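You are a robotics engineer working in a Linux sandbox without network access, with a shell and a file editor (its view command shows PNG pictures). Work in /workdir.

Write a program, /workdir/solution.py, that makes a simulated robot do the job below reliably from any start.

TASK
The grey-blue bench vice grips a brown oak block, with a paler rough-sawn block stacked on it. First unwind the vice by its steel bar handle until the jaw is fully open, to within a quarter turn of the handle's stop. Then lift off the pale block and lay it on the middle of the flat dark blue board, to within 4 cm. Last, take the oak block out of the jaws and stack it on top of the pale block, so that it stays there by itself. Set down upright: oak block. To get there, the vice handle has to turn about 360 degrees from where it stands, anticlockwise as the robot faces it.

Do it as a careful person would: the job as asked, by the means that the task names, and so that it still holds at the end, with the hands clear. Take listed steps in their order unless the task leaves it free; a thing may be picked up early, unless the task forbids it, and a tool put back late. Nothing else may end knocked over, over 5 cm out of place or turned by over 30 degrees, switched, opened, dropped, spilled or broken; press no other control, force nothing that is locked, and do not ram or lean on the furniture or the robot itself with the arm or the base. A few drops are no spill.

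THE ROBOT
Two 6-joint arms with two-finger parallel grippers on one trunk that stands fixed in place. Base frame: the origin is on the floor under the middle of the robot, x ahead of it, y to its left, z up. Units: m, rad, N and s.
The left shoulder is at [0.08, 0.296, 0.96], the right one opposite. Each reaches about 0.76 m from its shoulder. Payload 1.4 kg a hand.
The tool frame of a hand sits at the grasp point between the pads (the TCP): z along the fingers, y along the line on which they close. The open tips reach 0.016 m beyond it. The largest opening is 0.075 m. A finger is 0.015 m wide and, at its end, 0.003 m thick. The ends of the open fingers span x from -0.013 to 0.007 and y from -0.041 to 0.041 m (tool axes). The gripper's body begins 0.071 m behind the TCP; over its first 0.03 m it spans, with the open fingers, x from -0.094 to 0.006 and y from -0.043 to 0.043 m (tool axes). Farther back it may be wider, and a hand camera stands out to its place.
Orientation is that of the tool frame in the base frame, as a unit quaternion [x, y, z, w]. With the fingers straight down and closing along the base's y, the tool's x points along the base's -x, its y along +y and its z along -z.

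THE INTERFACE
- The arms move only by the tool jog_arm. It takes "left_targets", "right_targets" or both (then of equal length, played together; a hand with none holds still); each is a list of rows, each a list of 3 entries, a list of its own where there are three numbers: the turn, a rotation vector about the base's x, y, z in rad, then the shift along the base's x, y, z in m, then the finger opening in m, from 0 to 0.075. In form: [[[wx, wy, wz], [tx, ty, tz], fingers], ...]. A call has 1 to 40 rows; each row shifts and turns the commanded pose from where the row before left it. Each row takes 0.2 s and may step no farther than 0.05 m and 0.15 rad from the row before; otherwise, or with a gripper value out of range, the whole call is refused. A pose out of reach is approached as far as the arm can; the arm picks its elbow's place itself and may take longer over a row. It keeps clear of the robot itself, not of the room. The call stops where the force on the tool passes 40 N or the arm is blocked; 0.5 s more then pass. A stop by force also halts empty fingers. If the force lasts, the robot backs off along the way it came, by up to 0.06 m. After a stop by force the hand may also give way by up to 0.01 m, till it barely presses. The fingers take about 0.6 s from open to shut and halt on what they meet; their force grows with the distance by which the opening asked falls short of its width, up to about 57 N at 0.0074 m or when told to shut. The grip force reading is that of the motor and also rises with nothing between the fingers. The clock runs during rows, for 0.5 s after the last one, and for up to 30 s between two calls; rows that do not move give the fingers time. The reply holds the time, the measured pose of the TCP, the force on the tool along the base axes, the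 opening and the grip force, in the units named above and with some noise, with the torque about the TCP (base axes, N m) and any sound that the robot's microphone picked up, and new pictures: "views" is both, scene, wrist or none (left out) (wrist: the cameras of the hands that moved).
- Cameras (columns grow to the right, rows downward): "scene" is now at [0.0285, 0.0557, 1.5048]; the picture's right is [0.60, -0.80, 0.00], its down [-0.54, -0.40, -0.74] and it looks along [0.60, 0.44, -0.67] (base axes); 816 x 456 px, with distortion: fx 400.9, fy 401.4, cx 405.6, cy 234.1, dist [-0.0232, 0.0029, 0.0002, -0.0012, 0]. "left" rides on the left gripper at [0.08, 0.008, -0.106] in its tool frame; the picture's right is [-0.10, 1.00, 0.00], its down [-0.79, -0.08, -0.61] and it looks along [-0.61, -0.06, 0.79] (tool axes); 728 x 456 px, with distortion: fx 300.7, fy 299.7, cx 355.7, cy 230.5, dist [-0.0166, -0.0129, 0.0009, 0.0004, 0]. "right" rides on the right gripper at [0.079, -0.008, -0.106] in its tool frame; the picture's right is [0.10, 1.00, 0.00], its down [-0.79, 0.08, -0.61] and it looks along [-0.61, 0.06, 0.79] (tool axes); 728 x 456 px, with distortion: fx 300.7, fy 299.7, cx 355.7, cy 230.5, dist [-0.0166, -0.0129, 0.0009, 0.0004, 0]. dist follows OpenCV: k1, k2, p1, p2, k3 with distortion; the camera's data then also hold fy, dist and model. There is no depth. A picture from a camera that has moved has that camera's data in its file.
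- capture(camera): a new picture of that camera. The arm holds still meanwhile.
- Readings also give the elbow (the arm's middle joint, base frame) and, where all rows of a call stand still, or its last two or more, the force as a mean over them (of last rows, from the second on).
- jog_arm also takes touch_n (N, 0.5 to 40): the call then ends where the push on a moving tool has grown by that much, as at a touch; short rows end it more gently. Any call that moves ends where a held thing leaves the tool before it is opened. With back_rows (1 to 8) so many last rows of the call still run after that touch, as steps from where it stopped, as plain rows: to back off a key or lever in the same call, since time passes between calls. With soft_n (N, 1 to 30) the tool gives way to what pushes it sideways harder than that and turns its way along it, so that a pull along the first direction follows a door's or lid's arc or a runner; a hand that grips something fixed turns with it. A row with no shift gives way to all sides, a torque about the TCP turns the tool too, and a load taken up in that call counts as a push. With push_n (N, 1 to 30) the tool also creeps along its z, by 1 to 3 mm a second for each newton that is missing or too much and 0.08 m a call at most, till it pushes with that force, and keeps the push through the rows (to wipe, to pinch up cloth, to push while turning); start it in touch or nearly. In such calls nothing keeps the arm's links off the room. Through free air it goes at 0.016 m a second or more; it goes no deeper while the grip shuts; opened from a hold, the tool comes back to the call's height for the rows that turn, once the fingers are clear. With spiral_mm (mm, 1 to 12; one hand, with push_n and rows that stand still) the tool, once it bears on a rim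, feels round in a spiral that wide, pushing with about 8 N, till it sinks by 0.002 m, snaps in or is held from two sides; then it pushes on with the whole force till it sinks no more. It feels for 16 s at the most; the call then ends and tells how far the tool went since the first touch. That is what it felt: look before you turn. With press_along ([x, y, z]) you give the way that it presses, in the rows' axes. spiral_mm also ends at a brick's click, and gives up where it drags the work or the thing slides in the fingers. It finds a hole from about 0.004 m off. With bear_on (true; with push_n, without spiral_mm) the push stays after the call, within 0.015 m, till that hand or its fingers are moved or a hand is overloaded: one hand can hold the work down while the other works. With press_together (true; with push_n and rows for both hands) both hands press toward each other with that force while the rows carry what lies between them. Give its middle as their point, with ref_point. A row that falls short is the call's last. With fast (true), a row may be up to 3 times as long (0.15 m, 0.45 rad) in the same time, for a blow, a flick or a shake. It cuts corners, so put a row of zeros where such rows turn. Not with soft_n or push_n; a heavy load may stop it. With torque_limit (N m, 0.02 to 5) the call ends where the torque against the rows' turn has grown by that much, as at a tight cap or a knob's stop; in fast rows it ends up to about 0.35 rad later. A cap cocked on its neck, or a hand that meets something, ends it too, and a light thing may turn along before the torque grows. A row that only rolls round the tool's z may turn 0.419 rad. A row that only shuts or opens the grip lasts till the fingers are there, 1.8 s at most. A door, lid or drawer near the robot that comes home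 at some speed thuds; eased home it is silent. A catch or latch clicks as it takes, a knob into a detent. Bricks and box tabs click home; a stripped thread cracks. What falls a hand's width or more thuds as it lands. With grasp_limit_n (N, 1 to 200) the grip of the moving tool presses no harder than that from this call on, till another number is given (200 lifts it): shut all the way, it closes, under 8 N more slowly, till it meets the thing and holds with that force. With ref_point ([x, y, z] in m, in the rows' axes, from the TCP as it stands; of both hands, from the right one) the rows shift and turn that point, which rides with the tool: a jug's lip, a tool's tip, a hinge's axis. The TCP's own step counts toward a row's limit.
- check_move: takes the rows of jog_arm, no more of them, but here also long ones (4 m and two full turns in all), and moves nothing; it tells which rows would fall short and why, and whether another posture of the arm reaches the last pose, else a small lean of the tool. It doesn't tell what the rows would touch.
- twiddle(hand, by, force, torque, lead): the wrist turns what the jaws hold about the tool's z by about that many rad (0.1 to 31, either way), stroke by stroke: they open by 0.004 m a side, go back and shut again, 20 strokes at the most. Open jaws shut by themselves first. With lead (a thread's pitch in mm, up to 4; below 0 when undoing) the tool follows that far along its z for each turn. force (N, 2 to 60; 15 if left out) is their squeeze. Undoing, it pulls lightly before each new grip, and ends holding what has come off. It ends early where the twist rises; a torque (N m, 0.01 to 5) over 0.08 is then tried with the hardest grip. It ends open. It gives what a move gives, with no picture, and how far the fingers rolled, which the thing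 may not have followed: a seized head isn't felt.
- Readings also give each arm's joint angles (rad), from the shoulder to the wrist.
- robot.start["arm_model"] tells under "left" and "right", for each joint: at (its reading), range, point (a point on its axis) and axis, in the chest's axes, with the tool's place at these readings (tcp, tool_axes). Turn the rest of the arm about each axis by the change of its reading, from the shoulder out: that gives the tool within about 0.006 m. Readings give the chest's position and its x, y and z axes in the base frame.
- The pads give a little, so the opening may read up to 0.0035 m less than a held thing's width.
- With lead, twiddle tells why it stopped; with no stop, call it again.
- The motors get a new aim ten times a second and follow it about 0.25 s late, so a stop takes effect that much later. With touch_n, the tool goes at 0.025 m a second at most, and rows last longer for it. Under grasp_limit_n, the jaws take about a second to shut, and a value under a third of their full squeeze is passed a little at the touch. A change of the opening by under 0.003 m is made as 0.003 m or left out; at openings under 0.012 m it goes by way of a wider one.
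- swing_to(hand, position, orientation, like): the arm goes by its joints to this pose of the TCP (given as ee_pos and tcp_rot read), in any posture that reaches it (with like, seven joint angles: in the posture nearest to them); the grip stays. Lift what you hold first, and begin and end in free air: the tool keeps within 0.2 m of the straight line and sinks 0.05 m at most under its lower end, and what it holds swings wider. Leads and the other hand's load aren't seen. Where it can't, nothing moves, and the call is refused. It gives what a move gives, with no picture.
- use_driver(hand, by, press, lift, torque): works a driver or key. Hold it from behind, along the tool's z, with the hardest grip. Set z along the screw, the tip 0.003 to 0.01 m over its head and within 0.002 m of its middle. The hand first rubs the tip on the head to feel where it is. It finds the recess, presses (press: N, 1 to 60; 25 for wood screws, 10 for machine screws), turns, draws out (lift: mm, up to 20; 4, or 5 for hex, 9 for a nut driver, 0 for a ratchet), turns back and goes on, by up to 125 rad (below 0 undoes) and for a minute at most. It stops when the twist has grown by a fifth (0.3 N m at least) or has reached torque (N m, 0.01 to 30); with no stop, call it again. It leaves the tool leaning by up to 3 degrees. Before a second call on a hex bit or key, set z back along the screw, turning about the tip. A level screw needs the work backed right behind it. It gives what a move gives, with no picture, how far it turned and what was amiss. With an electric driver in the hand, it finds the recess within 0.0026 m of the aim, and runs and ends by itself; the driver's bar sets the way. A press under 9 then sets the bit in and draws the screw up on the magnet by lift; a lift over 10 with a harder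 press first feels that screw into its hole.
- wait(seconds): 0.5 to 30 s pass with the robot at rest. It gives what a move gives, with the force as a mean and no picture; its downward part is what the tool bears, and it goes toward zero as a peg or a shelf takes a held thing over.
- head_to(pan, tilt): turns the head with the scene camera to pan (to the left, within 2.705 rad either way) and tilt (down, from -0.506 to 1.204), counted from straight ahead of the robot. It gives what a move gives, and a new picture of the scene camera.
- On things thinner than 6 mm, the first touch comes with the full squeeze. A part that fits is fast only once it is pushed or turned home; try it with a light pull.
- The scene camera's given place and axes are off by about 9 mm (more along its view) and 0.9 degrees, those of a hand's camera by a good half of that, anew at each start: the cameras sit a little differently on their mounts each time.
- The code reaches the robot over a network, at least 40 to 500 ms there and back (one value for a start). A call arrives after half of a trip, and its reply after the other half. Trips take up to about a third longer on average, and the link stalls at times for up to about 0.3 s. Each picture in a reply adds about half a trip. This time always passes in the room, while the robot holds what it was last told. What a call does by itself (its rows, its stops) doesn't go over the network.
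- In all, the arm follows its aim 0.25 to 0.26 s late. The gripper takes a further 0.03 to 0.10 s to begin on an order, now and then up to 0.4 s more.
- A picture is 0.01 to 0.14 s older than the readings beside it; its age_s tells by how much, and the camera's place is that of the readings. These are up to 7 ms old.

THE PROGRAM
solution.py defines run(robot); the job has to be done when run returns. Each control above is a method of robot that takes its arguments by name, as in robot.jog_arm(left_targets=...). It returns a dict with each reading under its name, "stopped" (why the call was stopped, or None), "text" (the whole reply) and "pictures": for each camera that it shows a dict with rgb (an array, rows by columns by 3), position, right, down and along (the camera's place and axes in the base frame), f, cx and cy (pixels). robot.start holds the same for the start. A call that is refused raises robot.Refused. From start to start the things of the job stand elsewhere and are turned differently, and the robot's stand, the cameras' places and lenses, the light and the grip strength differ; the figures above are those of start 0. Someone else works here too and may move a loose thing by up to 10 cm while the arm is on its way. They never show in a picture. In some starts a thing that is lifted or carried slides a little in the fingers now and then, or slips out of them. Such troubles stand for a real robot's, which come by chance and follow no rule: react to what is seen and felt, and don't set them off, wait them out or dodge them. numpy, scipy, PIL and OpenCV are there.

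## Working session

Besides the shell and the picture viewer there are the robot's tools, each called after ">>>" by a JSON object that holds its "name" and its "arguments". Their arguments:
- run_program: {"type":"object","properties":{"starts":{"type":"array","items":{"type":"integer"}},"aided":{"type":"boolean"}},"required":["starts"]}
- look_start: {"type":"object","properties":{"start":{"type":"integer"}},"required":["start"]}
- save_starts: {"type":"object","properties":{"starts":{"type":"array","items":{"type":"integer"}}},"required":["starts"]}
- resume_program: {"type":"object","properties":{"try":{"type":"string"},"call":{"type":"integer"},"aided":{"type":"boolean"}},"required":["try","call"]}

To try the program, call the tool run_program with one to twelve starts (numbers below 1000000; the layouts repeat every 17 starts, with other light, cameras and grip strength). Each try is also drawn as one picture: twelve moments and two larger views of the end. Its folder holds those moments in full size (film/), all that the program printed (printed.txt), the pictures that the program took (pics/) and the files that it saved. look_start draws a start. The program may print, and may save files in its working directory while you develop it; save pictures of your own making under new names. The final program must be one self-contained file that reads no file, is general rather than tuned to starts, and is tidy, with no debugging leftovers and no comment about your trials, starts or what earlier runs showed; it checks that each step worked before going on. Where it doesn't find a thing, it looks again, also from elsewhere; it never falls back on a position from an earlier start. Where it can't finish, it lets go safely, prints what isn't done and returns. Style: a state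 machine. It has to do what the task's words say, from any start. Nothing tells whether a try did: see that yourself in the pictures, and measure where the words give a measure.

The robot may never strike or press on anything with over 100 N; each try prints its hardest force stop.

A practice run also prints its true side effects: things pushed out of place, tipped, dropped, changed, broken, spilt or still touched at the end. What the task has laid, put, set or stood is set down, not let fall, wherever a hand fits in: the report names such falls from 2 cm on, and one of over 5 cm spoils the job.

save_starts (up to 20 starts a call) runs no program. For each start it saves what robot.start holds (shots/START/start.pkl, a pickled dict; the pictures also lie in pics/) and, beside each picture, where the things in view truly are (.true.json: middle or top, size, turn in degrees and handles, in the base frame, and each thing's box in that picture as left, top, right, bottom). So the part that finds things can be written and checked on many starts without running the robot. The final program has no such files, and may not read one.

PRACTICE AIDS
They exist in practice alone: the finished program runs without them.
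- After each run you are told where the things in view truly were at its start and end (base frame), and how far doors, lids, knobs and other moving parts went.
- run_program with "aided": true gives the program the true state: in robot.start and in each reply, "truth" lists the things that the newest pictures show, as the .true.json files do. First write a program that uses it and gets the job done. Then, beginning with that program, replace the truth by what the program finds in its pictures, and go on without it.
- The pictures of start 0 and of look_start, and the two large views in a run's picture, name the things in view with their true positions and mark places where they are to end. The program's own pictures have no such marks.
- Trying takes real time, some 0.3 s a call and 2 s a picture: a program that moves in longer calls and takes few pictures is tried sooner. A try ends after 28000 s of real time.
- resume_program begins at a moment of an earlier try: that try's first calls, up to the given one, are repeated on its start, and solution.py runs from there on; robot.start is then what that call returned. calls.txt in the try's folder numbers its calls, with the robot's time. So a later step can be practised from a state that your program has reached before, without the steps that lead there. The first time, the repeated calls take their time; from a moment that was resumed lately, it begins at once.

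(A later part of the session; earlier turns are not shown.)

```bash
cd /workdir; cat src/1_*.py src/2_*.py src/3_*.py
```

```text
"""Unwind a bench vice, lay the pale block on the dark board and stack the oak block on it."""
from dataclasses import dataclass, replace
from enum import Enum, auto
from functools import cached_property, partial
from itertools import product

import cv2
import numpy as np
from scipy.optimize import least_squares
from scipy.spatial.transform import Rotation

rad = np.radians
UP = np.array([0.0, 0.0, 1.0])


# ---------------------------------------------------------------- poses (4 x 4 matrices, also in stacks)

def unit(v):
    return v / np.maximum(np.linalg.norm(v, axis=-1, keepdims=True), 1e-12)


def pose(position=(0.0, 0.0, 0.0), rotation=np.eye(3)):
    position = np.asarray(position, float)
    out = np.zeros(np.broadcast_shapes(position.shape[:-1], rotation.shape[:-2]) + (4, 4))
    out[..., :3, :3], out[..., :3, 3], out[..., 3, 3] = rotation, position, 1.0
    return out


def place_of(T):
    return T[..., :3, 3]


def turn_of(T):
    return T[..., :3, :3]


def inverse(T):
    back = np.swapaxes(turn_of(T), -1, -2)
    return pose(-(back @ place_of(T)[..., None])[..., 0], back)


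def apply(T, points):
    """Points (n, 3) carried by one pose or by each of a stack of poses."""
    return np.asarray(points, float) @ np.swapaxes(turn_of(T), -1, -2) + place_of(T)[..., None, :]


def shifted(T, step):
    return pose(place_of(T) + step, turn_of(T))


def about(axis, angle):
    """Rotation matrices about x (0), y (1) or z (2)."""
    angle = np.asarray(angle, float)
    i, j = (axis + 1) % 3, (axis + 2) % 3
    out = np.zeros(angle.shape + (3, 3))
    out[..., axis, axis] = 1.0
    out[..., i, i] = out[..., j, j] = np.cos(angle)
    out[..., j, i], out[..., i, j] = np.sin(angle), -np.sin(angle)
    return out


def spin(vector):
    return Rotation.from_rotvec(vector).as_matrix()


def spin_between(first, second):
    """Rotation vector that takes the orientation of the first pose to that of the second."""
    return Rotation.from_matrix(turn_of(second) @ np.swapaxes(turn_of(first), -1, -2)).as_rotvec()


def heading(T):
    return np.arctan2(T[..., 1, 0], T[..., 0, 0])


def flat(position, yaw):
    return pose(position, about(2, yaw))


def pointing(yaw, pitch, roll=0.0):
    """Tool orientation with the fingers toward yaw, pitched down; at roll 0 they close level."""
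    return about(2, yaw) @ about(1, np.pi / 2 + np.asarray(pitch)) @ about(2, roll)


def twist(steps, pivot):
    """Motions that turn by steps[3:] about the pivot and shift by steps[:3]."""
    turns = spin(steps[..., 3:])
    return pose(steps[..., :3] + pivot - turns @ pivot, turns)


def nudged(T, step):
    """Poses shifted by step[:3] and turned about their own origins by step[3:]."""
    return pose(place_of(T) + step[:3], spin(step[3:]) @ turn_of(T))


def step_between(first, second):
    return np.r_[place_of(second) - place_of(first), spin_between(first, second)]


def line(start, end, step=0.02, turn=0.1):
    """Evenly spaced poses from just after start to end."""
    shift, vector = place_of(end) - place_of(start), spin_between(start, end)
    count = max(1, int(np.ceil(max(np.linalg.norm(shift) / step, np.linalg.norm(vector) / turn))))
    share = np.arange(1, count + 1)[:, None] / count
    return pose(place_of(start) + share * shift, spin(share * vector) @ turn_of(start))


def polyline(poses, step=0.02, turn=0.1):
    return np.concatenate([line(a, b, step, turn) for a, b in zip(poses, poses[1:])])


# ---------------------------------------------------------------- the arms

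ARM_BASE = {"left": np.array([0.06, 0.3, 0.96]), "right": np.array([0.06, -0.3, 0.96])}
SHOULDER_OUT, UPPER_ARM, WRIST_LINK = 0.02, 0.264, 0.074
FOREARM = np.array([-0.06, 0.0, 0.245])
WRIST_TO_TCP = np.array([0.044, 0.0, 0.1663])
JOINT_LOW = np.array([-2.58, -1.535, 0.035, -1.535, -1.47, -2.059])
JOINT_HIGH = np.array([2.58, 2.059, 3.054, 1.535, 1.47, 2.059])
# Within these angles the elbow stays bent and no joint meets its end.
EASY = (JOINT_LOW + (0.04, 0.04, 0.51, 0.04, 0.04, 0.04), JOINT_HIGH - 0.04)
OPEN = 0.075


def forward(side, q):
    """Tool pose, and the frames of upper arm, forearm and wrist link, at joint angles q."""
    swivel = about(2, q[..., 0])
    upper = pose(ARM_BASE[side] + SHOULDER_OUT * swivel[..., 0], swivel @ about(1, q[..., 1]))
    fore = upper @ pose((0, 0, UPPER_ARM), about(1, q[..., 2]))
    link = fore @ pose(FOREARM, about(1, q[..., 3]))
    wrist = link @ pose((0, 0, WRIST_LINK), about(0, q[..., 4]) @ about(2, q[..., 5]))
    return wrist @ pose(WRIST_TO_TCP), (upper, fore, link)


def backward(side, T):
    """Joint angles for tool poses, and how far (m) they are inside the arm's reach and joint ranges."""
    wrist = place_of(T) - turn_of(T) @ WRIST_TO_TCP - ARM_BASE[side]
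    swivel = np.arctan2(wrist[..., 1], wrist[..., 0])
    m = about(2, -swivel) @ turn_of(T)
    pitch = np.arctan2(m[..., 0, 2], m[..., 2, 2])
    out = np.hypot(wrist[..., 0], wrist[..., 1]) - SHOULDER_OUT - WRIST_LINK * np.sin(pitch)
    up = wrist[..., 2] - WRIST_LINK * np.cos(pitch)
    span, fore = np.hypot(out, up), np.linalg.norm(FOREARM)
    bend = np.arccos(np.clip((span ** 2 - UPPER_ARM ** 2 - fore ** 2) / (2 * UPPER_ARM * fore), -1, 1))
    shoulder = np.arctan2(out, up) - np.arctan2(fore * np.sin(bend), UPPER_ARM + fore * np.cos(bend))
    elbow = bend - np.arctan2(FOREARM[0], FOREARM[2])
    q = np.stack([swivel, shoulder, elbow, (pitch - shoulder - elbow + np.pi) % (2 * np.pi) - np.pi,
                  np.arcsin(np.clip(-m[..., 1, 2], -1, 1)), np.arctan2(m[..., 1, 0], m[..., 1, 1])], -1)
    room = np.minimum(q - JOINT_LOW, JOINT_HIGH - q).min(-1)
    return q, np.minimum(UPPER_ARM + fore - span, 0.15 * room)


def leaning(side, tool, near=None):
    """Easy joint angles for a tool pose; where it has none, the tool keeps its place and leans, from angles near."""
    q = backward(side, tool)[0]
    if np.array_equal(q, np.clip(q, *EASY)):
        return q
    near, weights = np.clip(q if near is None else near, *EASY), np.repeat([1.0, 0.02], 3)
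    miss = lambda angles: np.r_[weights * step_between(forward(side, angles)[0], tool), 0.001 * (angles - near)]
    return least_squares(miss, near, bounds=EASY, method="dogbox", max_nfev=30).x



# ---------------------------------------------------------------- shapes of the things and of the robot

@dataclass(frozen=True)
class Solid:
    """A box; with rod set, a cylinder along its x axis; with a wire, just the outline through those points."""
    frame: np.ndarray
    half: np.ndarray
    colour: str = ""
    bevel: float = 0.0
    rod: bool = False
    wire: tuple = ()

    def moved(self, T):
        return replace(self, frame=T @ self.frame)

    def planes(self, grow=0.0):
        normals = np.concatenate([turn_of(self.frame).T, -turn_of(self.frame).T])
        return np.c_[normals, -normals @ place_of(self.frame) - np.tile(self.half, 2) - grow]

    def corners(self, grow=0.0):
        return apply(self.frame, np.array(list(product((1, -1), repeat=3))) * (self.half + grow))

    def distance(self, points):
        beyond = np.abs((points - place_of(self.frame)) @ turn_of(self.frame)) - self.half
        return np.linalg.norm(np.maximum(beyond, 0), axis=-1) + np.minimum(beyond.max(-1), 0)


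def box(x, y, z, colour="", bevel=0.0):
    limits = np.array([x, y, z], float)
    return Solid(pose(limits.mean(1)), np.ptp(limits, axis=1) / 2, colour, bevel)


def rod(frame, start, end, radius, colour):
    return Solid(frame @ pose(((start + end) / 2, 0, 0)), np.array([abs(end - start) / 2, radius, radius]), colour,
                 rod=True)


def moved(solids, T):
    return [solid.moved(T) for solid in solids]


# The loose things, each about its own middle with its length along x.
SHAPES = {"pale": Solid(pose(), np.array([0.09, 0.0225, 0.0225]), "pale"),
          "oak": Solid(pose(), np.array([0.08, 0.0225, 0.035]), "oak"),
          "board": Solid(pose(), np.array([0.15, 0.075, 0.0095]), "navy")}
WEIGHTS = {"pale": 2.0, "oak": 3.3}
SUPPORTS = {"pale": "board", "oak": "pale"}

# The vice's frame lies on the bench under the gripped block, with x along the screw, away from the handle.
SCREW_HEIGHT, BAR_OUT, HUB_WIDTH, LEAD = 0.055, 0.1485, 0.026, 0.009
SEATS = {"oak": flat((0.0, 0.0, 0.095), np.pi / 2), "pale": pose((0.0, 0.0, 0.1525))}
BENCH_HEIGHT, BENCH_EDGE = 0.9, -0.085
BENCH = box((BENCH_EDGE, 0.6), (-1.2, 1.2), (-0.04, 0.0), "wood")
# The arms keep to the strip of bench round the vice; the wall and the tools to either side are kept clear of.
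STRIP = np.array([(BENCH_EDGE, 0.55), (-0.3, 0.42)])
OFF_LIMITS = (box((0.1, 0.6), (0.42, 1.2), (0.0, 0.2)), box((0.18, 0.6), (0.42, 1.2), (0.0, 0.8)),
              box((-0.02, 0.6), (-1.2, -0.3), (0.0, 0.17)), box((0.55, 0.7), (-1.2, 1.2), (0.0, 1.0)))
TRUNK = (box((-0.12, 0.06), (-0.1, 0.1), (0.0, 1.65)), box((-0.12, 0.14), (-0.4, 0.4), (0.84, 0.9)))


def jaw_travel(turned):
    return LEAD * turned / (2 * np.pi)


def vice_body(turned):
    """Foot, bed, fixed jaw, sliding jaw and nut after unwinding by this angle."""
    out = jaw_travel(turned)
    return [box((-0.061, 0.1215), (-0.071, 0.071), (0.0, 0.0165), "blue", 0.0055),
            box((-0.067, 0.11), (-0.0455, 0.0455), (0.0165, 0.0595), "blue", 0.005),
            box((0.026, 0.0775), (-0.06, 0.06), (0.0595, 0.1135), "blue", 0.006),
            box((-0.062 - out, -0.027 - out), (-0.06, 0.06), (0.0595, 0.1145), "blue", 0.0055),
            box((-0.1265 - out, -0.0625 - out), (-0.03, 0.03), (0.029, 0.0885), "blue", 0.005)]


def vice_handle(turned, slant):
    """Hub, bar and end caps; slant is the bar's angle from level, anticlockwise as seen from the front."""
    hub = pose((-BAR_OUT - jaw_travel(turned), 0, SCREW_HEIGHT), about(0, -slant))
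    bar = hub @ flat((0, 0, 0), np.pi / 2)
    return [rod(hub, -0.0138, 0.022, 0.0133, "steel"), rod(bar, -0.07, 0.07, 0.0057, "steel"),
            rod(bar, -0.081, -0.069, 0.0096, "black"), rod(bar, 0.069, 0.081, 0.0096, "black")]


def finger_corners(width, sign):
    outline = [(0.007, 0.016, 0.003), (-0.008, 0.016, 0.003), (0.007, -0.066, 0.03), (-0.075, -0.066, 0.03)]
    return np.array([(x, sign * (width / 2 + y), z) for x, z, thick in outline for y in (0.0, thick)])


FINGER_WIRE = np.array([(-0.038, 0.0, -0.026), (-0.0075, 0.0, 0.0155), (0.005, 0.0, 0.016), (0.005, 0.0026, 0.016),
                        (0.005, 0.0074, -0.0106), (0.005, 0.025, -0.0527), (0.005, 0.025, -0.062)])


def finger_wires(width):
    """The outlines of the two fingers, as the hand's own camera sees them."""
    wires = [(FINGER_WIRE + (0, width / 2, 0)) * (1, sign, 1) for sign in (1, -1)]
    return [Solid(pose(), np.zeros(3), "black", wire=tuple(wire)) for wire in wires]


def hand_balls(width):
    """Spheres (x, y, z, radius) in the tool frame that fill the fingers, the gripper's body and its camera."""
    finger = [(0.005, 0.002, 0.014), (-0.006, 0.002, 0.014), (0.005, 0.002, -0.004), (0.005, 0.008, -0.004),
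              (-0.022, 0.004, -0.006), (0.005, 0.002, -0.025), (0.005, 0.015, -0.025), (-0.04, 0.006, -0.026),
              (0.005, 0.002, -0.045), (0.005, 0.022, -0.045), (0.005, 0.002, -0.064), (0.005, 0.029, -0.064),
              (-0.06, 0.015, -0.045), (-0.045, 0.029, -0.064), (-0.092, 0.002, -0.06), (-0.092, 0.025, -0.064)]
    balls = [(x, sign * (width / 2 + y), z, 0.002) for x, y, z in finger for sign in (1, -1)]
    balls += [(x, y, -0.076, 0.011) for x in (-0.004, -0.025, -0.045, -0.083) for y in (-0.033, -0.011, 0.011, 0.033)]
    balls += [(-0.044, 0, z, 0.032) for z in (-0.11, -0.14, -0.17)]
    balls += [(x, 0, -0.117, 0.006) for x in (0.0, 0.02, 0.04, 0.06)] + [(0.088, 0, -0.118, 0.019)]
    return np.array(balls)


# Spheres and boxes of the upper arm, the forearm and the wrist link, each in its own frame.
LINK_BALLS = (np.array([(0, 0, z, 0.045) for z in (0.09, 0.17, 0.264)]),
              np.array([(-0.06, 0, z, 0.04) for z in (0.04, 0.1, 0.16, 0.245)]),
              np.array([(0, 0, 0.03, 0.035), (-0.06, 0, 0.074, 0.04)]))
LINK_BOXES = (box((-0.04, 0.04), (-0.05, 0.05), (-0.06, 0.3)), box((-0.095, 0.035), (-0.05, 0.05), (-0.04, 0.09)),
              box((-0.09, -0.03), (-0.035, 0.035), (0.09, 0.28)), box((-0.09, 0.03), (-0.04, 0.04), (-0.03, 0.11)))
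GRIPPER_BOXES = (box((-0.094, 0.007), (-0.045, 0.045), (-0.09, -0.066)),
                 box((-0.076, -0.012), (-0.032, 0.032), (-0.2, -0.09)),
                 box((0.072, 0.104), (-0.022, 0.022), (-0.134, -0.102)))


def hand_outlines(tool, width, grow):
    """Corners of convex pieces that cover the fingers and the front of the gripper."""
    around = grow * np.concatenate([np.eye(3), -np.eye(3)])
    fingers = [(finger_corners(width, sign)[:, None] + around).reshape(-1, 3) for sign in (1, -1)]
    return [apply(tool, corners) for corners in fingers + [GRIPPER_BOXES[0].corners(grow)]]


def arm_solids(side, tool):
    upper, fore, link = forward(side, backward(side, tool)[0])[1]
    links = [solid.moved(frame) for solid, frame in zip(LINK_BOXES, (upper, fore, fore, link))]
    return links + moved(GRIPPER_BOXES, tool)


# ---------------------------------------------------------------- seeing: models of the things are fitted to pictures

def ramp(value, zero, one):
    return np.clip((value - zero) / (one - zero), 0.0, 1.0)


COLOURS = ("blue", "navy", "oak", "pale", "wood", "steel", "black")
WAYS = 12


def edge_distances(image, clear):
    """How far (px) each pixel lies from a faint and from a strong edge, for each way that edges may face."""
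    y, x = np.mgrid[-6:7, -6:7]
    sizes = []
    for angle in np.pi * np.arange(WAYS) / WAYS:
        across, along = x * np.cos(angle) + y * np.sin(angle), y * np.cos(angle) - x * np.sin(angle)
        kernel = across * np.exp(-across ** 2 / 2 - along ** 2 / 14)
        sizes.append(cv2.magnitude(*cv2.split(cv2.filter2D(image, -1, kernel / kernel[across > 0].sum()))))
    top, facing = np.max(sizes, 0), np.pi * np.argmax(sizes, 0) / WAYS
    at, step = np.dstack(np.indices(top.shape)[::-1]), np.dstack([np.cos(facing), np.sin(facing)])
    beside = [cv2.remap(top, (at + sign * step).astype(np.float32), None, cv2.INTER_LINEAR) for sign in (1, -1)]
    crest = top * (top >= np.maximum(*beside)) * clear
    return [[cv2.distanceTransform(((crest < least) | (size < 0.85 * top)).astype(np.uint8), cv2.DIST_L2, 3)
             for size in sizes] for least in (0.04, 0.12)]


class View:
    """A picture, its camera and the parts of the robot (convex, by their corners) that hide things in it."""

    def __init__(self, picture, screens=(), correction=pose()):
        axes = np.column_stack([picture["right"], picture["down"], picture["along"]])
        self.frame = correction @ pose(picture["position"], Rotation.from_matrix(axes).as_matrix())
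        self.focal = np.array([picture["f"], picture.get("fy", picture["f"])])
        self.centre = np.array([picture["cx"], picture["cy"]])
        self.dist = np.asarray(picture.get("dist", np.zeros(5)), float)
        self.size = np.array(picture["rgb"].shape[1::-1])
        log = np.log(picture["rgb"].astype(np.float32) + 8.0)
        light, blue = log.mean(2), cv2.GaussianBlur(log[..., 2] - log[..., 0], (0, 0), 0.8)
        wood = (blue < np.median(blue)) & (light > np.median(light))
        self.image = np.dstack([light - np.median(light[wood]), blue - np.median(blue[wood])])
        self.layers = {}
        clear = np.ones(self.size[::-1], np.uint8)
        for corners in screens:
            corners = corners[self.ahead(corners)]
            if len(corners) > 2:
                cv2.fillConvexPoly(clear, cv2.convexHull(np.rint(self.pixels(corners)).astype(np.int32)), 0)
        wooden = (self.image[..., 1] < 0.2) & (self.image[..., 0] > -0.8)
        self.clear = np.pad((clear | cv2.erode(wooden.astype(np.uint8), np.ones((7, 7))))[4:-4, 4:-4], 4)

    @property
    def eye(self):
        return place_of(self.frame)

    def pixels(self, points):
        local = (points - self.eye) @ turn_of(self.frame)
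        depth = np.maximum(local[..., 2], 1e-3)
        x, y = np.clip(local[..., 0] / depth, -1.7, 1.7), np.clip(local[..., 1] / depth, -1.3, 1.3)
        k1, k2, p1, p2, k3 = self.dist
        r = x * x + y * y
        gain = 1 + r * (k1 + r * (k2 + r * k3))
        bent = [x * gain + 2 * p1 * x * y + p2 * (r + 2 * x * x), y * gain + p1 * (r + 2 * y * y) + 2 * p2 * x * y]
        return np.stack(bent, -1) * self.focal + self.centre

    def ahead(self, points):
        return (points - self.eye) @ self.frame[:3, 2] > 0.01

    def shows(self, points):
        return self.ahead(points) & (self.clear.ravel()[self.index(points)] > 0)

    def hidden(self, points, hulls):
        """Which points lie behind or within one of the convex hulls."""
        out = np.zeros(len(points), bool)
        for planes in hulls:
            start = planes[:, :3] @ self.eye + planes[:, 3]
            rate = (points - self.eye) @ planes[:, :3].T
            cross = -start / np.where(np.abs(rate) < 1e-9, 1e-9, rate)
            enter = np.where(rate < 0, cross, 0.0).max(1, initial=0.0)
            out |= enter < np.where(rate >= 0, cross, 1.0).min(1, initial=1.0)
        return out

    @cached_property
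    def distances(self):
        return np.array(edge_distances(self.image, self.clear))

    @cached_property
    def likeness(self):
        light, blue = cv2.GaussianBlur(self.image, (0, 0), 1.0).transpose(2, 0, 1)
        wood = ramp(blue, 0.35, 0.2)
        return [ramp(blue, 0.25, 0.55), ramp(blue, 0.3, 0.55) * ramp(light, -0.3, -0.6),
                wood * (0.5 + 0.5 * ramp(blue, 0.0, -0.15)),
                wood * ramp(blue, -0.3, -0.1) * (0.6 + 0.4 * ramp(light, -0.1, 0.25)), wood,
                ramp(blue, 0.1, 0.3), ramp(light, -0.4, -0.8) * ramp(blue, 0.1, 0.3)]

    def layer(self, blur):
        """At this blur, for each pixel: its nearness to edges facing each way, and its likeness to each colour."""
        if blur not in self.layers:
            near = np.maximum(1 - self.distances / (2.0 * blur + 1.0), 0).mean(0)
            edges = np.array([plane - 0.5 * cv2.blur(plane, (41, 41)) for plane in near])
            colours = np.array([cv2.GaussianBlur(plane, (0, 0), 0.6 * blur) for plane in self.likeness])
            edges[:, self.clear == 0], colours[:, self.clear == 0] = 0.1, 0.3
            self.layers[blur] = edges.reshape(WAYS, -1), colours.reshape(len(COLOURS), -1)
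        return self.layers[blur]

    def index(self, points):
        at = np.clip(np.rint(self.pixels(points)), 0, self.size - 1).astype(int)
        return at[..., 1] * self.size[0] + at[..., 0]


def solid_edges(solid, eye):
    """The edges of a solid that can show from the eye, as pairs of ends in its own frame."""
    eye, half, edges = apply(inverse(solid.frame), [eye])[0], solid.half, []
    if solid.wire:
        return list(zip(solid.wire, solid.wire[1:]))
    if solid.rod:
        toward = np.arctan2(eye[2], eye[1])
        graze = np.arccos(min(1.0, half[1] / np.hypot(eye[1], eye[2])))
        rim = lambda x, angle: np.array([x, half[1] * np.cos(angle), half[1] * np.sin(angle)])
        edges += [(rim(-half[0], angle), rim(half[0], angle)) for angle in (toward - graze, toward + graze)]
        for x in (-half[0], half[0]):
            arc = np.linspace(-np.pi, np.pi, 11) if eye[0] / x > 1 else np.linspace(-graze, graze, 6)
            edges += [(rim(x, toward + a), rim(x, toward + b)) for a, b in zip(arc, arc[1:])]
        return edges
    axes = np.eye(3)
    for along, first, second in product(range(3), (1, -1), (1, -1)):
        normals = np.array([first * axes[(along + 1) % 3], second * axes[(along + 2) % 3]])
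        middle = normals.sum(0) * (half - solid.bevel)
        sight = unit((eye - middle) * (1 - axes[along]))
        facing = normals @ sight > 0.0
        if facing.any():
            outward = unit(normals.sum(0) if facing.all() else np.cross(axes[along], sight))
            middle = middle + solid.bevel * outward * np.sign(outward @ normals.sum(0))
            reach = axes[along] * (half[along] - solid.bevel)
            edges.append((middle - reach, middle + reach))
    return edges


def edge_points(solid, view):
    """Points along those edges, closer on short ones so that these have their say, and the edges' directions."""
    points, ways = [np.zeros((0, 3))], [np.zeros((0, 3))]
    for ends in solid_edges(solid, view.eye):
        start, end = apply(solid.frame, ends)
        length = np.linalg.norm(end - start) * view.focal[0] / np.linalg.norm((start + end) / 2 - view.eye)
        count = int(np.clip(round(min(length / 2, 2 * np.sqrt(length))), 1, 50))
        points.append(start + (np.arange(count)[:, None] + 0.5) / count * (end - start))
        ways.append(np.tile(unit(end - start), (count, 1)))
    return np.concatenate(points), np.concatenate(ways)


def solid_faces(solid, eye):
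    """Points on the faces of a solid that can show from the eye, in its own frame."""
    eye, half = apply(inverse(solid.frame), [eye])[0], solid.half
    if solid.wire:
        return 0.7 * np.array(solid.wire) + 0.3 * np.mean(solid.wire, 0)
    if solid.rod:
        return np.linspace(-0.8, 0.8, 2 + int(half[0] / 0.008))[:, None] * half * (1, 0, 0)
    ticks = [np.linspace(-1, 1, 2 + min(8, int(size / 0.012))) * (size - 0.005) for size in half]
    points = [np.zeros((0, 3))]
    for axis, sign in product(range(3), (1, -1)):
        if sign * eye[axis] - half[axis] > 0.15 * np.linalg.norm(eye):
            points.append(np.array(list(product(*[[sign * half[k]] if k == axis else ticks[k] for k in range(3)]))))
    return np.concatenate(points)


class Template:
    """What some solids show in a view: points on their edges, and coloured points on their faces."""

    def __init__(self, view, solids, others=(), anywhere=False):
        self.view = view
        points, ways, spots, colours = [], [], [], []
        for solid in solids:
            hulls = [other.planes(-0.0015) for other in [*solids, *others] if other is not solid]
            shown = lambda at: (anywhere | view.shows(at)) & ~view.hidden(at, hulls)
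            edge, way = edge_points(solid, view)
            face = apply(solid.frame, solid_faces(solid, view.eye))
            keep = shown(edge)
            points.append(edge[keep])
            ways.append(way[keep])
            spots.append(face[shown(face)])
            colours.append(np.full(len(spots[-1]), COLOURS.index(solid.colour)))
        points, ways = np.concatenate(points), np.concatenate(ways)
        along = view.pixels(points + 0.001 * ways) - view.pixels(points)
        full = 0.001 * view.focal[0] / np.linalg.norm(points - view.eye, axis=1)
        broadside = np.linalg.norm(along, axis=1) > 0.25 * full
        self.points, self.along = points[broadside], unit(along[broadside])
        self.across = self.along[:, ::-1] * (1, -1)
        self.facing = np.rint(np.arctan2(self.across[:, 1], self.across[:, 0]) * WAYS / np.pi).astype(int) % WAYS
        self.spots, self.colours = np.concatenate(spots), np.concatenate(colours)

    @property
    def scant(self):
        return len(self.points) < 12 or len(self.spots) < 2

    def score(self, motions, blur, most=160):
        """How well the picture agrees (0 to 1) with the solids after each of these motions."""
        some = slice(None, None, 1 + len(self.points) // most)
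        edge = self.view.layer(blur)[0][self.facing[some], self.view.index(apply(motions, self.points[some]))]
        return 0.7 * edge.mean(-1) + 0.3 * self.colour(motions, blur, most // 2)

    def colour(self, motions, blur, most):
        few = slice(None, None, 1 + len(self.spots) // most)
        return self.view.layer(blur)[1][self.colours[few], self.view.index(apply(motions, self.spots[few]))].mean(-1)

    def offsets(self, reach):
        """For each edge point, how far across (px) the picture's edge lies, and how distinct that is."""
        steps = np.arange(-reach - 1, reach + 1.01, 0.5)
        grid = (self.view.pixels(self.points)[:, None, None] + steps[:, None, None] * self.across[:, None, None]
                + np.linspace(-3, 3, 5)[:, None] * self.along[:, None, None]).astype(np.float32)
        grid = grid.reshape(len(self.points), -1, 2)
        strip = cv2.remap(self.view.image, grid, None, cv2.INTER_LINEAR, borderMode=cv2.BORDER_REPLICATE)
        profile = strip.reshape(len(self.points), len(steps), 5, 2).mean(2)
        jump, steps = np.linalg.norm(profile[:, 3:] - profile[:, :-3], axis=-1), (steps[3:] + steps[:-3]) / 2
        peaks = (jump[:, 1:-1] >= jump[:, :-2]) & (jump[:, 1:-1] > jump[:, 2:])
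        merit = peaks * jump[:, 1:-1] / (jump[:, 1:-1] + 0.15) * np.exp(-(steps[1:-1] / reach) ** 2)
        rows, best = np.arange(len(jump)), merit.argmax(1) + 1
        before, top, after = jump[rows, best - 1], jump[rows, best], jump[rows, best + 1]
        offset = steps[best] + 0.25 * (before - after) / np.minimum(before - 2 * top + after, -1e-6)
        return np.clip(offset, -reach, reach), peaks.any(1) * ramp(top, 0.025, 0.12)


@dataclass
class Fit:
    """The motion that brings a model onto a picture, and how well its edges and its colours agree there."""
    motion: np.ndarray
    found: float = 0.0
    colour: float = 0.0
    edges: int = 0

    @property
    def merit(self):
        return self.found ** 2 * (0.3 + 0.7 * self.colour) * self.edges / (self.edges + 15)

    @property
    def plausible(self):
        return self.found > 0.55 and self.colour > 0.3 and self.edges >= 20


def roughly_align(template, pivot, spread, blurs, tries):
    """Motions within the spread (6 x 6, shift then turn) that suit the picture, from crowds that evolve apart."""
    random, crowds = np.random.default_rng(0), np.arange(tries)[:, None]
    states = 1.2 * random.normal(size=(tries, 800, 6))
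    states[0, 0] = 0.0
    for blur in np.repeat(blurs, 5):
        motions = twist(states.reshape(-1, 6) @ spread.T, pivot)
        merit = template.score(motions, blur).reshape(tries, -1) - 0.003 * (states ** 2).sum(-1)
        elite = states[crowds, np.argsort(-merit)[:, :25]]
        parent, first, second = elite[crowds, random.integers(25, size=(3, tries, 200))]
        share, noise = random.random((2, tries, 200, 1)), 0.03 * blur * random.normal(size=parent.shape)
        states = np.concatenate([elite, parent + 0.7 * share[0] * (first - second) + share[1] * noise], 1)
    return states[:, 0]


def polish(view, solids, pivot, spread, others, state):
    """Draw the solids' edges onto those of the picture, from a motion that is nearly right."""
    for reach in (4.0, 3.0, 2.5, 2.0, 2.0):
        motion = twist(spread @ state, pivot)
        template = Template(view, moved(solids, motion), others)
        if template.scant:
            return Fit(pose())
        offset, weight = template.offsets(reach)
        varied = twist((state + 0.01 * np.eye(6)) @ spread.T, pivot) @ inverse(motion)
        change = view.pixels(apply(varied, template.points)) - view.pixels(template.points)
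        slope, step = (change * template.across).sum(-1).T / 0.01, np.zeros(6)
        for _ in range(6):
            trust = 0.5 * weight / (1 + ((offset - slope @ step) / (0.3 * reach)) ** 2) ** 2
            step = np.linalg.solve(slope.T * trust @ slope + np.eye(6), slope.T * trust @ offset - state)
        state = state + step
    found = float(np.mean(weight * (np.abs(offset - slope @ step) < 1.2)))
    return Fit(twist(spread @ state, pivot), found, float(template.colour(pose(), 1, 400)), len(offset))


def fit(view, solids, pivot, spread, others=(), blurs=(4, 2, 1), tries=1):
    """Fit solids to a view as one rigid body that may shift, and turn about the pivot, by about spread."""
    spread, template = np.diag(spread) if np.ndim(spread) == 1 else spread, Template(view, solids, others)
    if template.scant:
        return Fit(pose())
    states = roughly_align(template, pivot, spread, blurs, tries)
    return max((polish(view, solids, pivot, spread, others, state) for state in states), key=lambda entry: entry.merit)


def likely_places(view, solids, spots, turns, count, spacing):
    """The poses, among these spots and orientations, at which the solids look most like the picture."""
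    spots = spots[view.shows(spots)]
    if not len(spots):
        return []
    tiles = np.unique(np.floor(spots[:, :2] / 0.35), axis=0, return_inverse=True)[1].ravel()
    ranked = []
    for tile, turn in product(range(tiles.max() + 1), turns):
        near = spots[tiles == tile]
        template = Template(view, moved(solids, pose(near.mean(0), turn)), anywhere=True)
        scores = template.score(pose(near - near.mean(0)), 3, 120)
        ranked += [(scores[k], pose(near[k], turn)) for k in np.argsort(-scores)[:12]]
    best = []
    for _, place in sorted(ranked, key=lambda entry: -entry[0]):
        alike = (np.linalg.norm(place_of(place - other)) < spacing
                 and np.abs(np.diag(turn_of(inverse(place) @ other))).min() > 0.93 for other in best)
        if len(best) < count and not any(alike):
            best.append(place)
    return best


def best_fit(view, solids, guesses, spread, others=(), **search):
    """Fit solids, given about their own origin, from each guessed pose: the best pose and its fit."""
    fits = [(guess, fit(view, moved(solids, guess), place_of(guess), spread, others, **search)) for guess in guesses]
    guess, best = max(fits, key=lambda entry: entry[1].merit, default=(pose(), Fit(pose())))
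    return best.motion @ guess, best


def grid(*ticks):
    return np.stack(np.meshgrid(*ticks, indexing="ij"), -1).reshape(-1, len(ticks))
```

```bash
cd /workdir; cat src/4_*.py src/5_*.py
```

```text
# ---------------------------------------------------------------- what is known of the bench

def level(T):
    """The nearest pose at which a thing lies flat, on whichever of its long sides."""
    quarters = np.rint(np.arctan2(T[2, 1], T[2, 2]) / (np.pi / 2))
    return flat(place_of(T), heading(T)) @ pose(rotation=about(0, quarters * np.pi / 2))


def attitudes(yaws, pitches, rolls):
    yaw, pitch, roll = rad(grid(yaws, pitches, rolls)).T
    return about(2, yaw) @ about(1, pitch) @ about(0, roll)


def apart(first, second):
    """How far (m) the ends of a block are from where they were, whichever way round it is taken."""
    ends = np.array([(0.08, 0, 0), (-0.08, 0, 0)])
    return min(np.linalg.norm(apply(first, ends) - apply(second, sign * ends), axis=1).max() for sign in (1, -1))


def tilt(T):
    return np.arccos(np.clip(T[2, 2], -1, 1))


def outline(name, across=2):
    return grid(np.linspace(-1, 1, 9), *[np.linspace(-1, 1, across)] * 2) * SHAPES[name].half


def gaps(points, solids):
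    return np.min([solid.distance(points) for solid in solids], 0)


def find_vice(view):
    """The vice's frame, from a picture of it with both blocks in their seats, or None."""
    solids = vice_body(0.0) + [SHAPES[name].moved(seat) for name, seat in SEATS.items()]
    spots = grid(np.arange(0.3, 1.05, 0.012), np.arange(-0.7, 0.7, 0.012), [BENCH_HEIGHT])
    blueness = view.layer(4)[1][COLOURS.index("blue"), view.index(spots + 0.05 * UP)]
    guesses = likely_places(view, solids, spots[blueness > 0.15], about(2, rad(np.arange(-90, 91, 15))), 14, 0.07)
    vice, best = best_fit(view, solids, guesses, (0.02, 0.02, 0.015, 0.01, 0.01, 0.1))
    return level(vice) if best.merit > 0.33 else None


class World:
    """The vice, how far it is unwound, where the loose things were last seen and from where any have fallen."""

    def __init__(self, vice):
        self.vice, self.turned, self.first_slant, self.unwound = vice, 0.0, 0.0, False
        self.places = {name: vice @ seat for name, seat in SEATS.items()}
        self.fallen = {}

    @property
    def slant(self):
        return self.first_slant + self.turned

    def solid(self, name):
        return SHAPES[name].moved(self.places[name])

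    def body(self):
        return moved(vice_body(self.turned), self.vice)

    def handle(self):
        return moved(vice_handle(self.turned, self.slant), self.vice)

    def solids(self, *without):
        return self.body() + self.handle() + [self.solid(name) for name in self.places if name not in without]

    def obstacles(self, *without):
        return self.solids(*without) + moved([BENCH, *OFF_LIMITS], self.vice) + list(TRUNK)

    def lose(self, name, point):
        del self.places[name]
        self.fallen[name] = point

    def hub(self):
        return self.vice @ pose((-BAR_OUT - jaw_travel(self.turned), 0, SCREW_HEIGHT))

    def in_place(self, name, margin=0.0):
        """Whether a block was set down, and rests upright near enough to the middle of its support."""
        support = SUPPORTS[name]
        x, y, z = np.abs(place_of(inverse(self.places[support]) @ self.places[name]))
        room = 0.034 - np.hypot(x, y) if name == "pale" else min(0.04 - x, 0.012 - y)
        rests = abs(z - SHAPES[support].half[2] - SHAPES[name].half[2]) < 0.012 and tilt(self.places[name]) < 0.1
        return rests and room > margin and name not in self.fallen

    def oak_in_the_way(self):
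        """Whether the oak block lies on or against the pale one, or where that is to go."""
        others = [self.solid("pale"), Solid(self.places["board"], np.array([0.05, 0.05, 0.05]))]
        return not self.in_jaws("oak") and gaps(apply(self.places["oak"], outline("oak", 5)), others).min() < 0.008

    def in_jaws(self, name):
        offset = place_of(inverse(self.vice @ SEATS["oak"]) @ self.places[name])
        return name == "oak" and (np.abs(offset) < (0.05, 0.015, 0.015)).all() and tilt(self.places[name]) < 0.1

    def supports(self, name):
        under = {"board": [], "pale": ["board", "oak"], "oak": ["board", "pale"]}[name]
        return [self.solid(other) for other in under if other in self.places] + self.body()

    def heights(self, name, spots):
        """How high the things are on which this one might rest, at each of these spots."""
        tops = np.full(len(spots), self.vice[2, 3])
        for solid in self.supports(name):
            top = solid.corners()[:, 2].max()
            over = solid.distance(np.c_[spots[:, :2], np.full(len(spots), top)]) < 0.001
            tops[over] = np.maximum(tops[over], top)
        return tops

    def refit_vice(self, view):
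        """Fit the vice, its blocks and the bench's edge again, and measure the bar's slant."""
        edge = box((BENCH_EDGE, 0.6), (-0.5, 0.5), (-0.04, 0.0), "wood").moved(self.vice)
        solids = self.body() + [self.solid(name) for name in SEATS] + [edge]
        result = fit(view, solids, place_of(self.vice), (0.012, 0.012, 0.012, 0.012, 0.012, 0.03), self.handle())
        self.vice = level(result.motion @ self.vice)
        self.places.update({name: self.vice @ seat for name, seat in SEATS.items()})
        self.see_bar(view, pose(), rad(np.arange(-90, 90, 10)))

    def see_bar(self, view, motion, errors):
        """Note by which of these angles the bar stands farther round than was thought."""
        body, handle = moved(self.body(), motion), moved(self.handle()[1:], motion)
        hub = motion @ self.hub()
        turns = hub @ pose(rotation=about(0, -errors)) @ inverse(hub)
        scores = [Template(view, moved(handle, turn), body, anywhere=True).score(pose(), 2) for turn in turns]
        if self.turned:
            self.turned += errors[np.argmax(scores)]
        else:
            self.first_slant += errors[np.argmax(scores)]

    def sight(self, view, name, guesses):
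        spread = (0.01, 0.01, 0.002, 0.02, 0.02, 0.08)
        place, best = best_fit(view, [SHAPES[name]], guesses, spread, self.solids(name), tries=3)
        if name in SEATS and apart(place, self.vice @ SEATS[name]) < 0.008 and tilt(place) < 0.1:
            return self.vice @ SEATS[name], best
        return level(place) if np.linalg.norm(spin_between(place, level(place))) < 0.08 else place, best

    def flat_guesses(self, view, name, spots):
        guesses = []
        for roll, half in ((0, SHAPES[name].half[2]), (90, SHAPES[name].half[1]))[:2 if name == "oak" else 1]:
            middles = np.c_[spots[:, :2], self.heights(name, spots) + half]
            guesses += likely_places(view, [SHAPES[name]], middles, attitudes(range(0, 180, 10), [0], [roll]), 12, 0.025)
        return [guess for guess in guesses if gaps(apply(guess, outline(name)), self.supports(name)).min() > -0.01]

    def tilted_guesses(self, view, name, spots):
        """The picture tells how a block is tilted; how far off it is follows from its having to touch something."""
        turns = attitudes(range(0, 180, 15), (-55, -25, 0, 25, 55), range(0, 180 if name == "oak" else 90, 45))
        middles, others, guesses = np.c_[spots[:, :2], self.heights(name, spots) + 0.05], self.solids(name), []
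        for guess in likely_places(view, [SHAPES[name]], middles, turns, 16, 0.025):
            spread = (0.015, 0.015, 0.02, 0.2, 0.2, 0.15)
            place, best = best_fit(view, [SHAPES[name]], [guess], spread, others, tries=3)
            shifts = np.arange(-0.06, 0.06, 0.002)
            places = shifted(place, np.outer(shifts, unit(place_of(place) - view.eye)))
            misfit = np.abs(gaps(apply(places, outline(name, 7)), others + [BENCH.moved(self.vice)]).min(1))
            nearest = np.argmin(misfit + 0.1 * np.abs(shifts))
            if best.merit > 0.38 and misfit[nearest] < 0.004:
                guesses.append(places[nearest])
        return guesses

    def search(self, view, name, thorough=True):
        """The thing's place: where it last was, or else flat or at last tilted anywhere on the strip of bench."""
        spots = apply(self.vice, grid(*[np.arange(low, high, 0.01) for low, high in STRIP], [0.0]))
        place, best = self.sight(view, name, [self.places[name]] if name in self.places else [])
        least = max(0.28, best.merit + 0.05)
        for guesses in (self.flat_guesses, self.tilted_guesses)[:2 if thorough and name != "board" else 1]:
            if best.found > 0.78 and best.merit > 0.3:
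                break
            other, there = self.sight(view, name, guesses(view, name, spots))
            if there.merit > least:
                place, best, least = other, there, there.merit + 0.08
        return place if best.plausible else None

    def right_way_up(self, name, place):
        """A block's sides look alike. Its top is the one that faces up, or away from where it has toppled from."""
        top = UP
        if name == "oak":
            way = self.places[name][:3, 2] if name in self.places else unit(place_of(place) - self.fallen[name])
            top = UP + 1.5 * way * (1, 1, 0)
        sides = place @ pose(rotation=about(0, rad(np.arange(0, 360, 90 if name == "pale" else 180))))
        return sides[np.argmax(sides[:, :3, 2] @ top)]

    def locate(self, view, name):
        """Look for a thing and note its place; tells whether it was found."""
        place = self.search(view, name)
        if place is not None:
            self.places[name] = self.right_way_up(name, place)
        return place is not None

# ---------------------------------------------------------------- driving the arms

STIFFNESS = np.array([80.0, 80.0, 80.0, 10.0, 10.0, 10.0])
FRICTION = np.array([0.003, 0.009, 0.005, 0.007, 0.006, 0.004])
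PARKED = {"left": np.array([1.1, -0.35, 1.35, 0.9, 0.0, 0.0]), "right": np.array([-0.4, -0.35, 1.35, 0.9, 0.0, 0.0])}


class Trouble(Exception):
    """A step did not work."""


class Link:
    """The robot and its latest readings."""

    def __init__(self, robot):
        self.robot, self.readings = robot, dict(robot.start)
        self.fingers = {side: Fit(pose()) for side in ARM_BASE}

    def call(self, control, **arguments):
        try:
            reply = getattr(self.robot, control)(**arguments)
        except self.robot.Refused as refusal:
            raise Trouble(f"{control} was refused: {refusal}") from refusal
        self.readings.update(reply)
        return reply

    def tool(self, side):
        return pose(self.readings[f"{side}_ee_pos"], Rotation.from_quat(self.readings[f"{side}_tcp_rot"]).as_matrix())

    def width(self, side):
        return self.readings[f"{side}_width"]

    def find_fingers(self, side, picture):
        """A hand's camera sits a little off its given place; where it sees the open fingers tells by how much."""
        view, tool = View(picture), self.tool(side)
        wires = moved(finger_wires(self.width(side)), tool)
        seen = fit(view, wires, view.eye, np.full(6, 0.006), blurs=(12, 6, 3), tries=4)
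        if seen.found > max(0.6, self.fingers[side].found):
            self.fingers[side] = replace(seen, motion=inverse(tool) @ seen.motion @ tool)

    def view(self, camera, picture=None):
        picture = picture or self.call("capture", camera=camera)["pictures"][camera]
        if camera != "scene":
            tool, width = self.tool(camera), self.width(camera)
            if self.fingers[camera].found < 0.85 and width > OPEN - 0.005:
                self.find_fingers(camera, picture)
            correction = tool @ inverse(tool @ self.fingers[camera].motion)
            return View(picture, hand_outlines(tool, width, 0.0015), correction)
        screens = []
        for side in ARM_BASE:
            screens += hand_outlines(self.tool(side), self.width(side), 0.008)
            screens += [solid.corners(0.003) for solid in arm_solids(side, self.tool(side))]
        return View(picture, screens)


class Arm:
    """One arm, driven by poses among the things as they are seen.

    bias is how far its readings lie from that. The soft joints are commanded ahead by lead to overcome their
    friction, and braced against the weight that the hand bears at load_point; trim takes out what error remains.
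    """

    def __init__(self, link, side):
        self.link, self.side = link, side
        self.bias, self.opening, self.weight, self.load_point = np.zeros(6), OPEN, 0.0, np.zeros(3)
        self.sighted = self.adrift = False
        self.anchor()

    @property
    def tool(self):
        return nudged(self.link.tool(self.side), -self.bias)

    @property
    def width(self):
        return self.link.width(self.side)

    def joints(self, aims):
        return backward(self.side, shifted(aims, self.bias[:3]))

    def leaned(self, aim):
        return leaning(self.side, shifted(aim, self.bias[:3]))

    def at_joints(self, q):
        return shifted(forward(self.side, q)[0], -self.bias[:3])

    def anchor(self):
        """After a stop the robot counts its rows from where the hand is."""
        self.command, self.aim = self.link.tool(self.side), self.tool
        self.lead, self.trim = np.zeros(6), np.zeros(6)

    def come_to(self):
        """The hand moves on a little after a stop; once it is free, it shows where the command has stayed."""
        if self.adrift:
            self.anchor()
            self.adrift = False

    def rebias(self, bias):
        self.aim, self.bias = nudged(nudged(self.aim, self.bias), -bias), bias

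    def lead_on(self, step):
        self.lead = np.clip(self.lead + 3.0 * step, -FRICTION, FRICTION)
        return self.lead

    def commands(self, aims, weights):
        leads = [self.lead_on(step) for step in np.diff(self.joints(np.array([self.aim, *aims]))[0], axis=0)]
        q = [backward(self.side, self.command)[0]]
        for tool in nudged(aims, self.bias + self.trim):
            q.append(leaning(self.side, tool, q[-1]))
        q = np.array(q[1:]) + leads
        height = lambda angles: apply(forward(self.side, angles)[0], [self.load_point])[..., 0, 2]
        lever = (height(q[:, None] + 1e-4 * np.eye(6)) - height(q)[:, None]) / 1e-4
        return forward(self.side, np.clip(q + weights[:, None] * lever / STIFFNESS, JOINT_LOW, JOINT_HIGH))[0]

    def follow(self, aims, opening=None, weight=None, **limits):
        """Run through these poses; returns why the robot stopped short, or None."""
        aims = np.asarray(aims)
        weights = np.linspace(self.weight, self.weight if weight is None else weight, len(aims) + 1)[1:]
        commands = polyline([self.command, *self.commands(aims, weights)], 0.045, 0.14)
        self.aim, self.weight, self.opening = aims[-1], weights[-1], self.opening if opening is None else opening
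        for part in np.array_split(commands, -(-len(commands) // 40)):
            steps = [step_between(first, second) for first, second in zip([self.command, *part], part)]
            rows = [[step[3:].tolist(), step[:3].tolist(), self.opening] for step in steps]
            reply = self.link.call("jog_arm", **{f"{self.side}_targets": rows}, **limits)
            self.command = part[-1]
            if reply["stopped"] or "out of reach" in reply["text"]:
                self.anchor()
                self.adrift = True
                if reply["stopped"] or np.linalg.norm(place_of(self.aim - aims[-1])) > 0.025:
                    return reply["stopped"] or "out of reach"
                self.aim = aims[-1]
        return None

    def run(self, aims, **changes):
        stopped = self.follow(aims, **changes)
        if stopped:
            raise Trouble(f"the {self.side} arm stopped: {stopped}")

    def move(self, aim, step=0.015, **changes):
        self.run(line(self.aim, aim, step, 5 * step), **changes)

    def hold(self, rows=1, **changes):
        self.run([self.aim] * rows, **changes)

    def settle(self, tolerance=0.003):
        """Trim the command until the readings agree with the aim, unless something holds the hand back."""
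        wanted = leaning(self.side, nudged(self.aim, self.bias), backward(self.side, self.command)[0])
        for last in (False, False, False, True):
            read = self.link.tool(self.side)
            error = step_between(read, forward(self.side, wanted)[0])
            if np.linalg.norm(error[:3]) < tolerance and np.linalg.norm(error[3:]) < rad(1.5):
                return True
            if last or -unit(error[:3]) @ self.link.readings[f"{self.side}_ft_force"] > 12.0:
                return False
            most = np.repeat([0.018, rad(3)], 3)
            self.trim = np.clip(self.trim + 0.7 * error, -most, most)
            self.lead_on((wanted - backward(self.side, read)[0]) / 2)
            self.hold(2)

    def relax(self):
        """Take the strain out of the arm by aiming at where the hand is."""
        self.aim, self.lead, self.trim = self.tool, np.zeros(6), np.zeros(6)
        self.follow([self.aim])

    def grips(self, width):
        return abs(self.width - width) < 0.006
```

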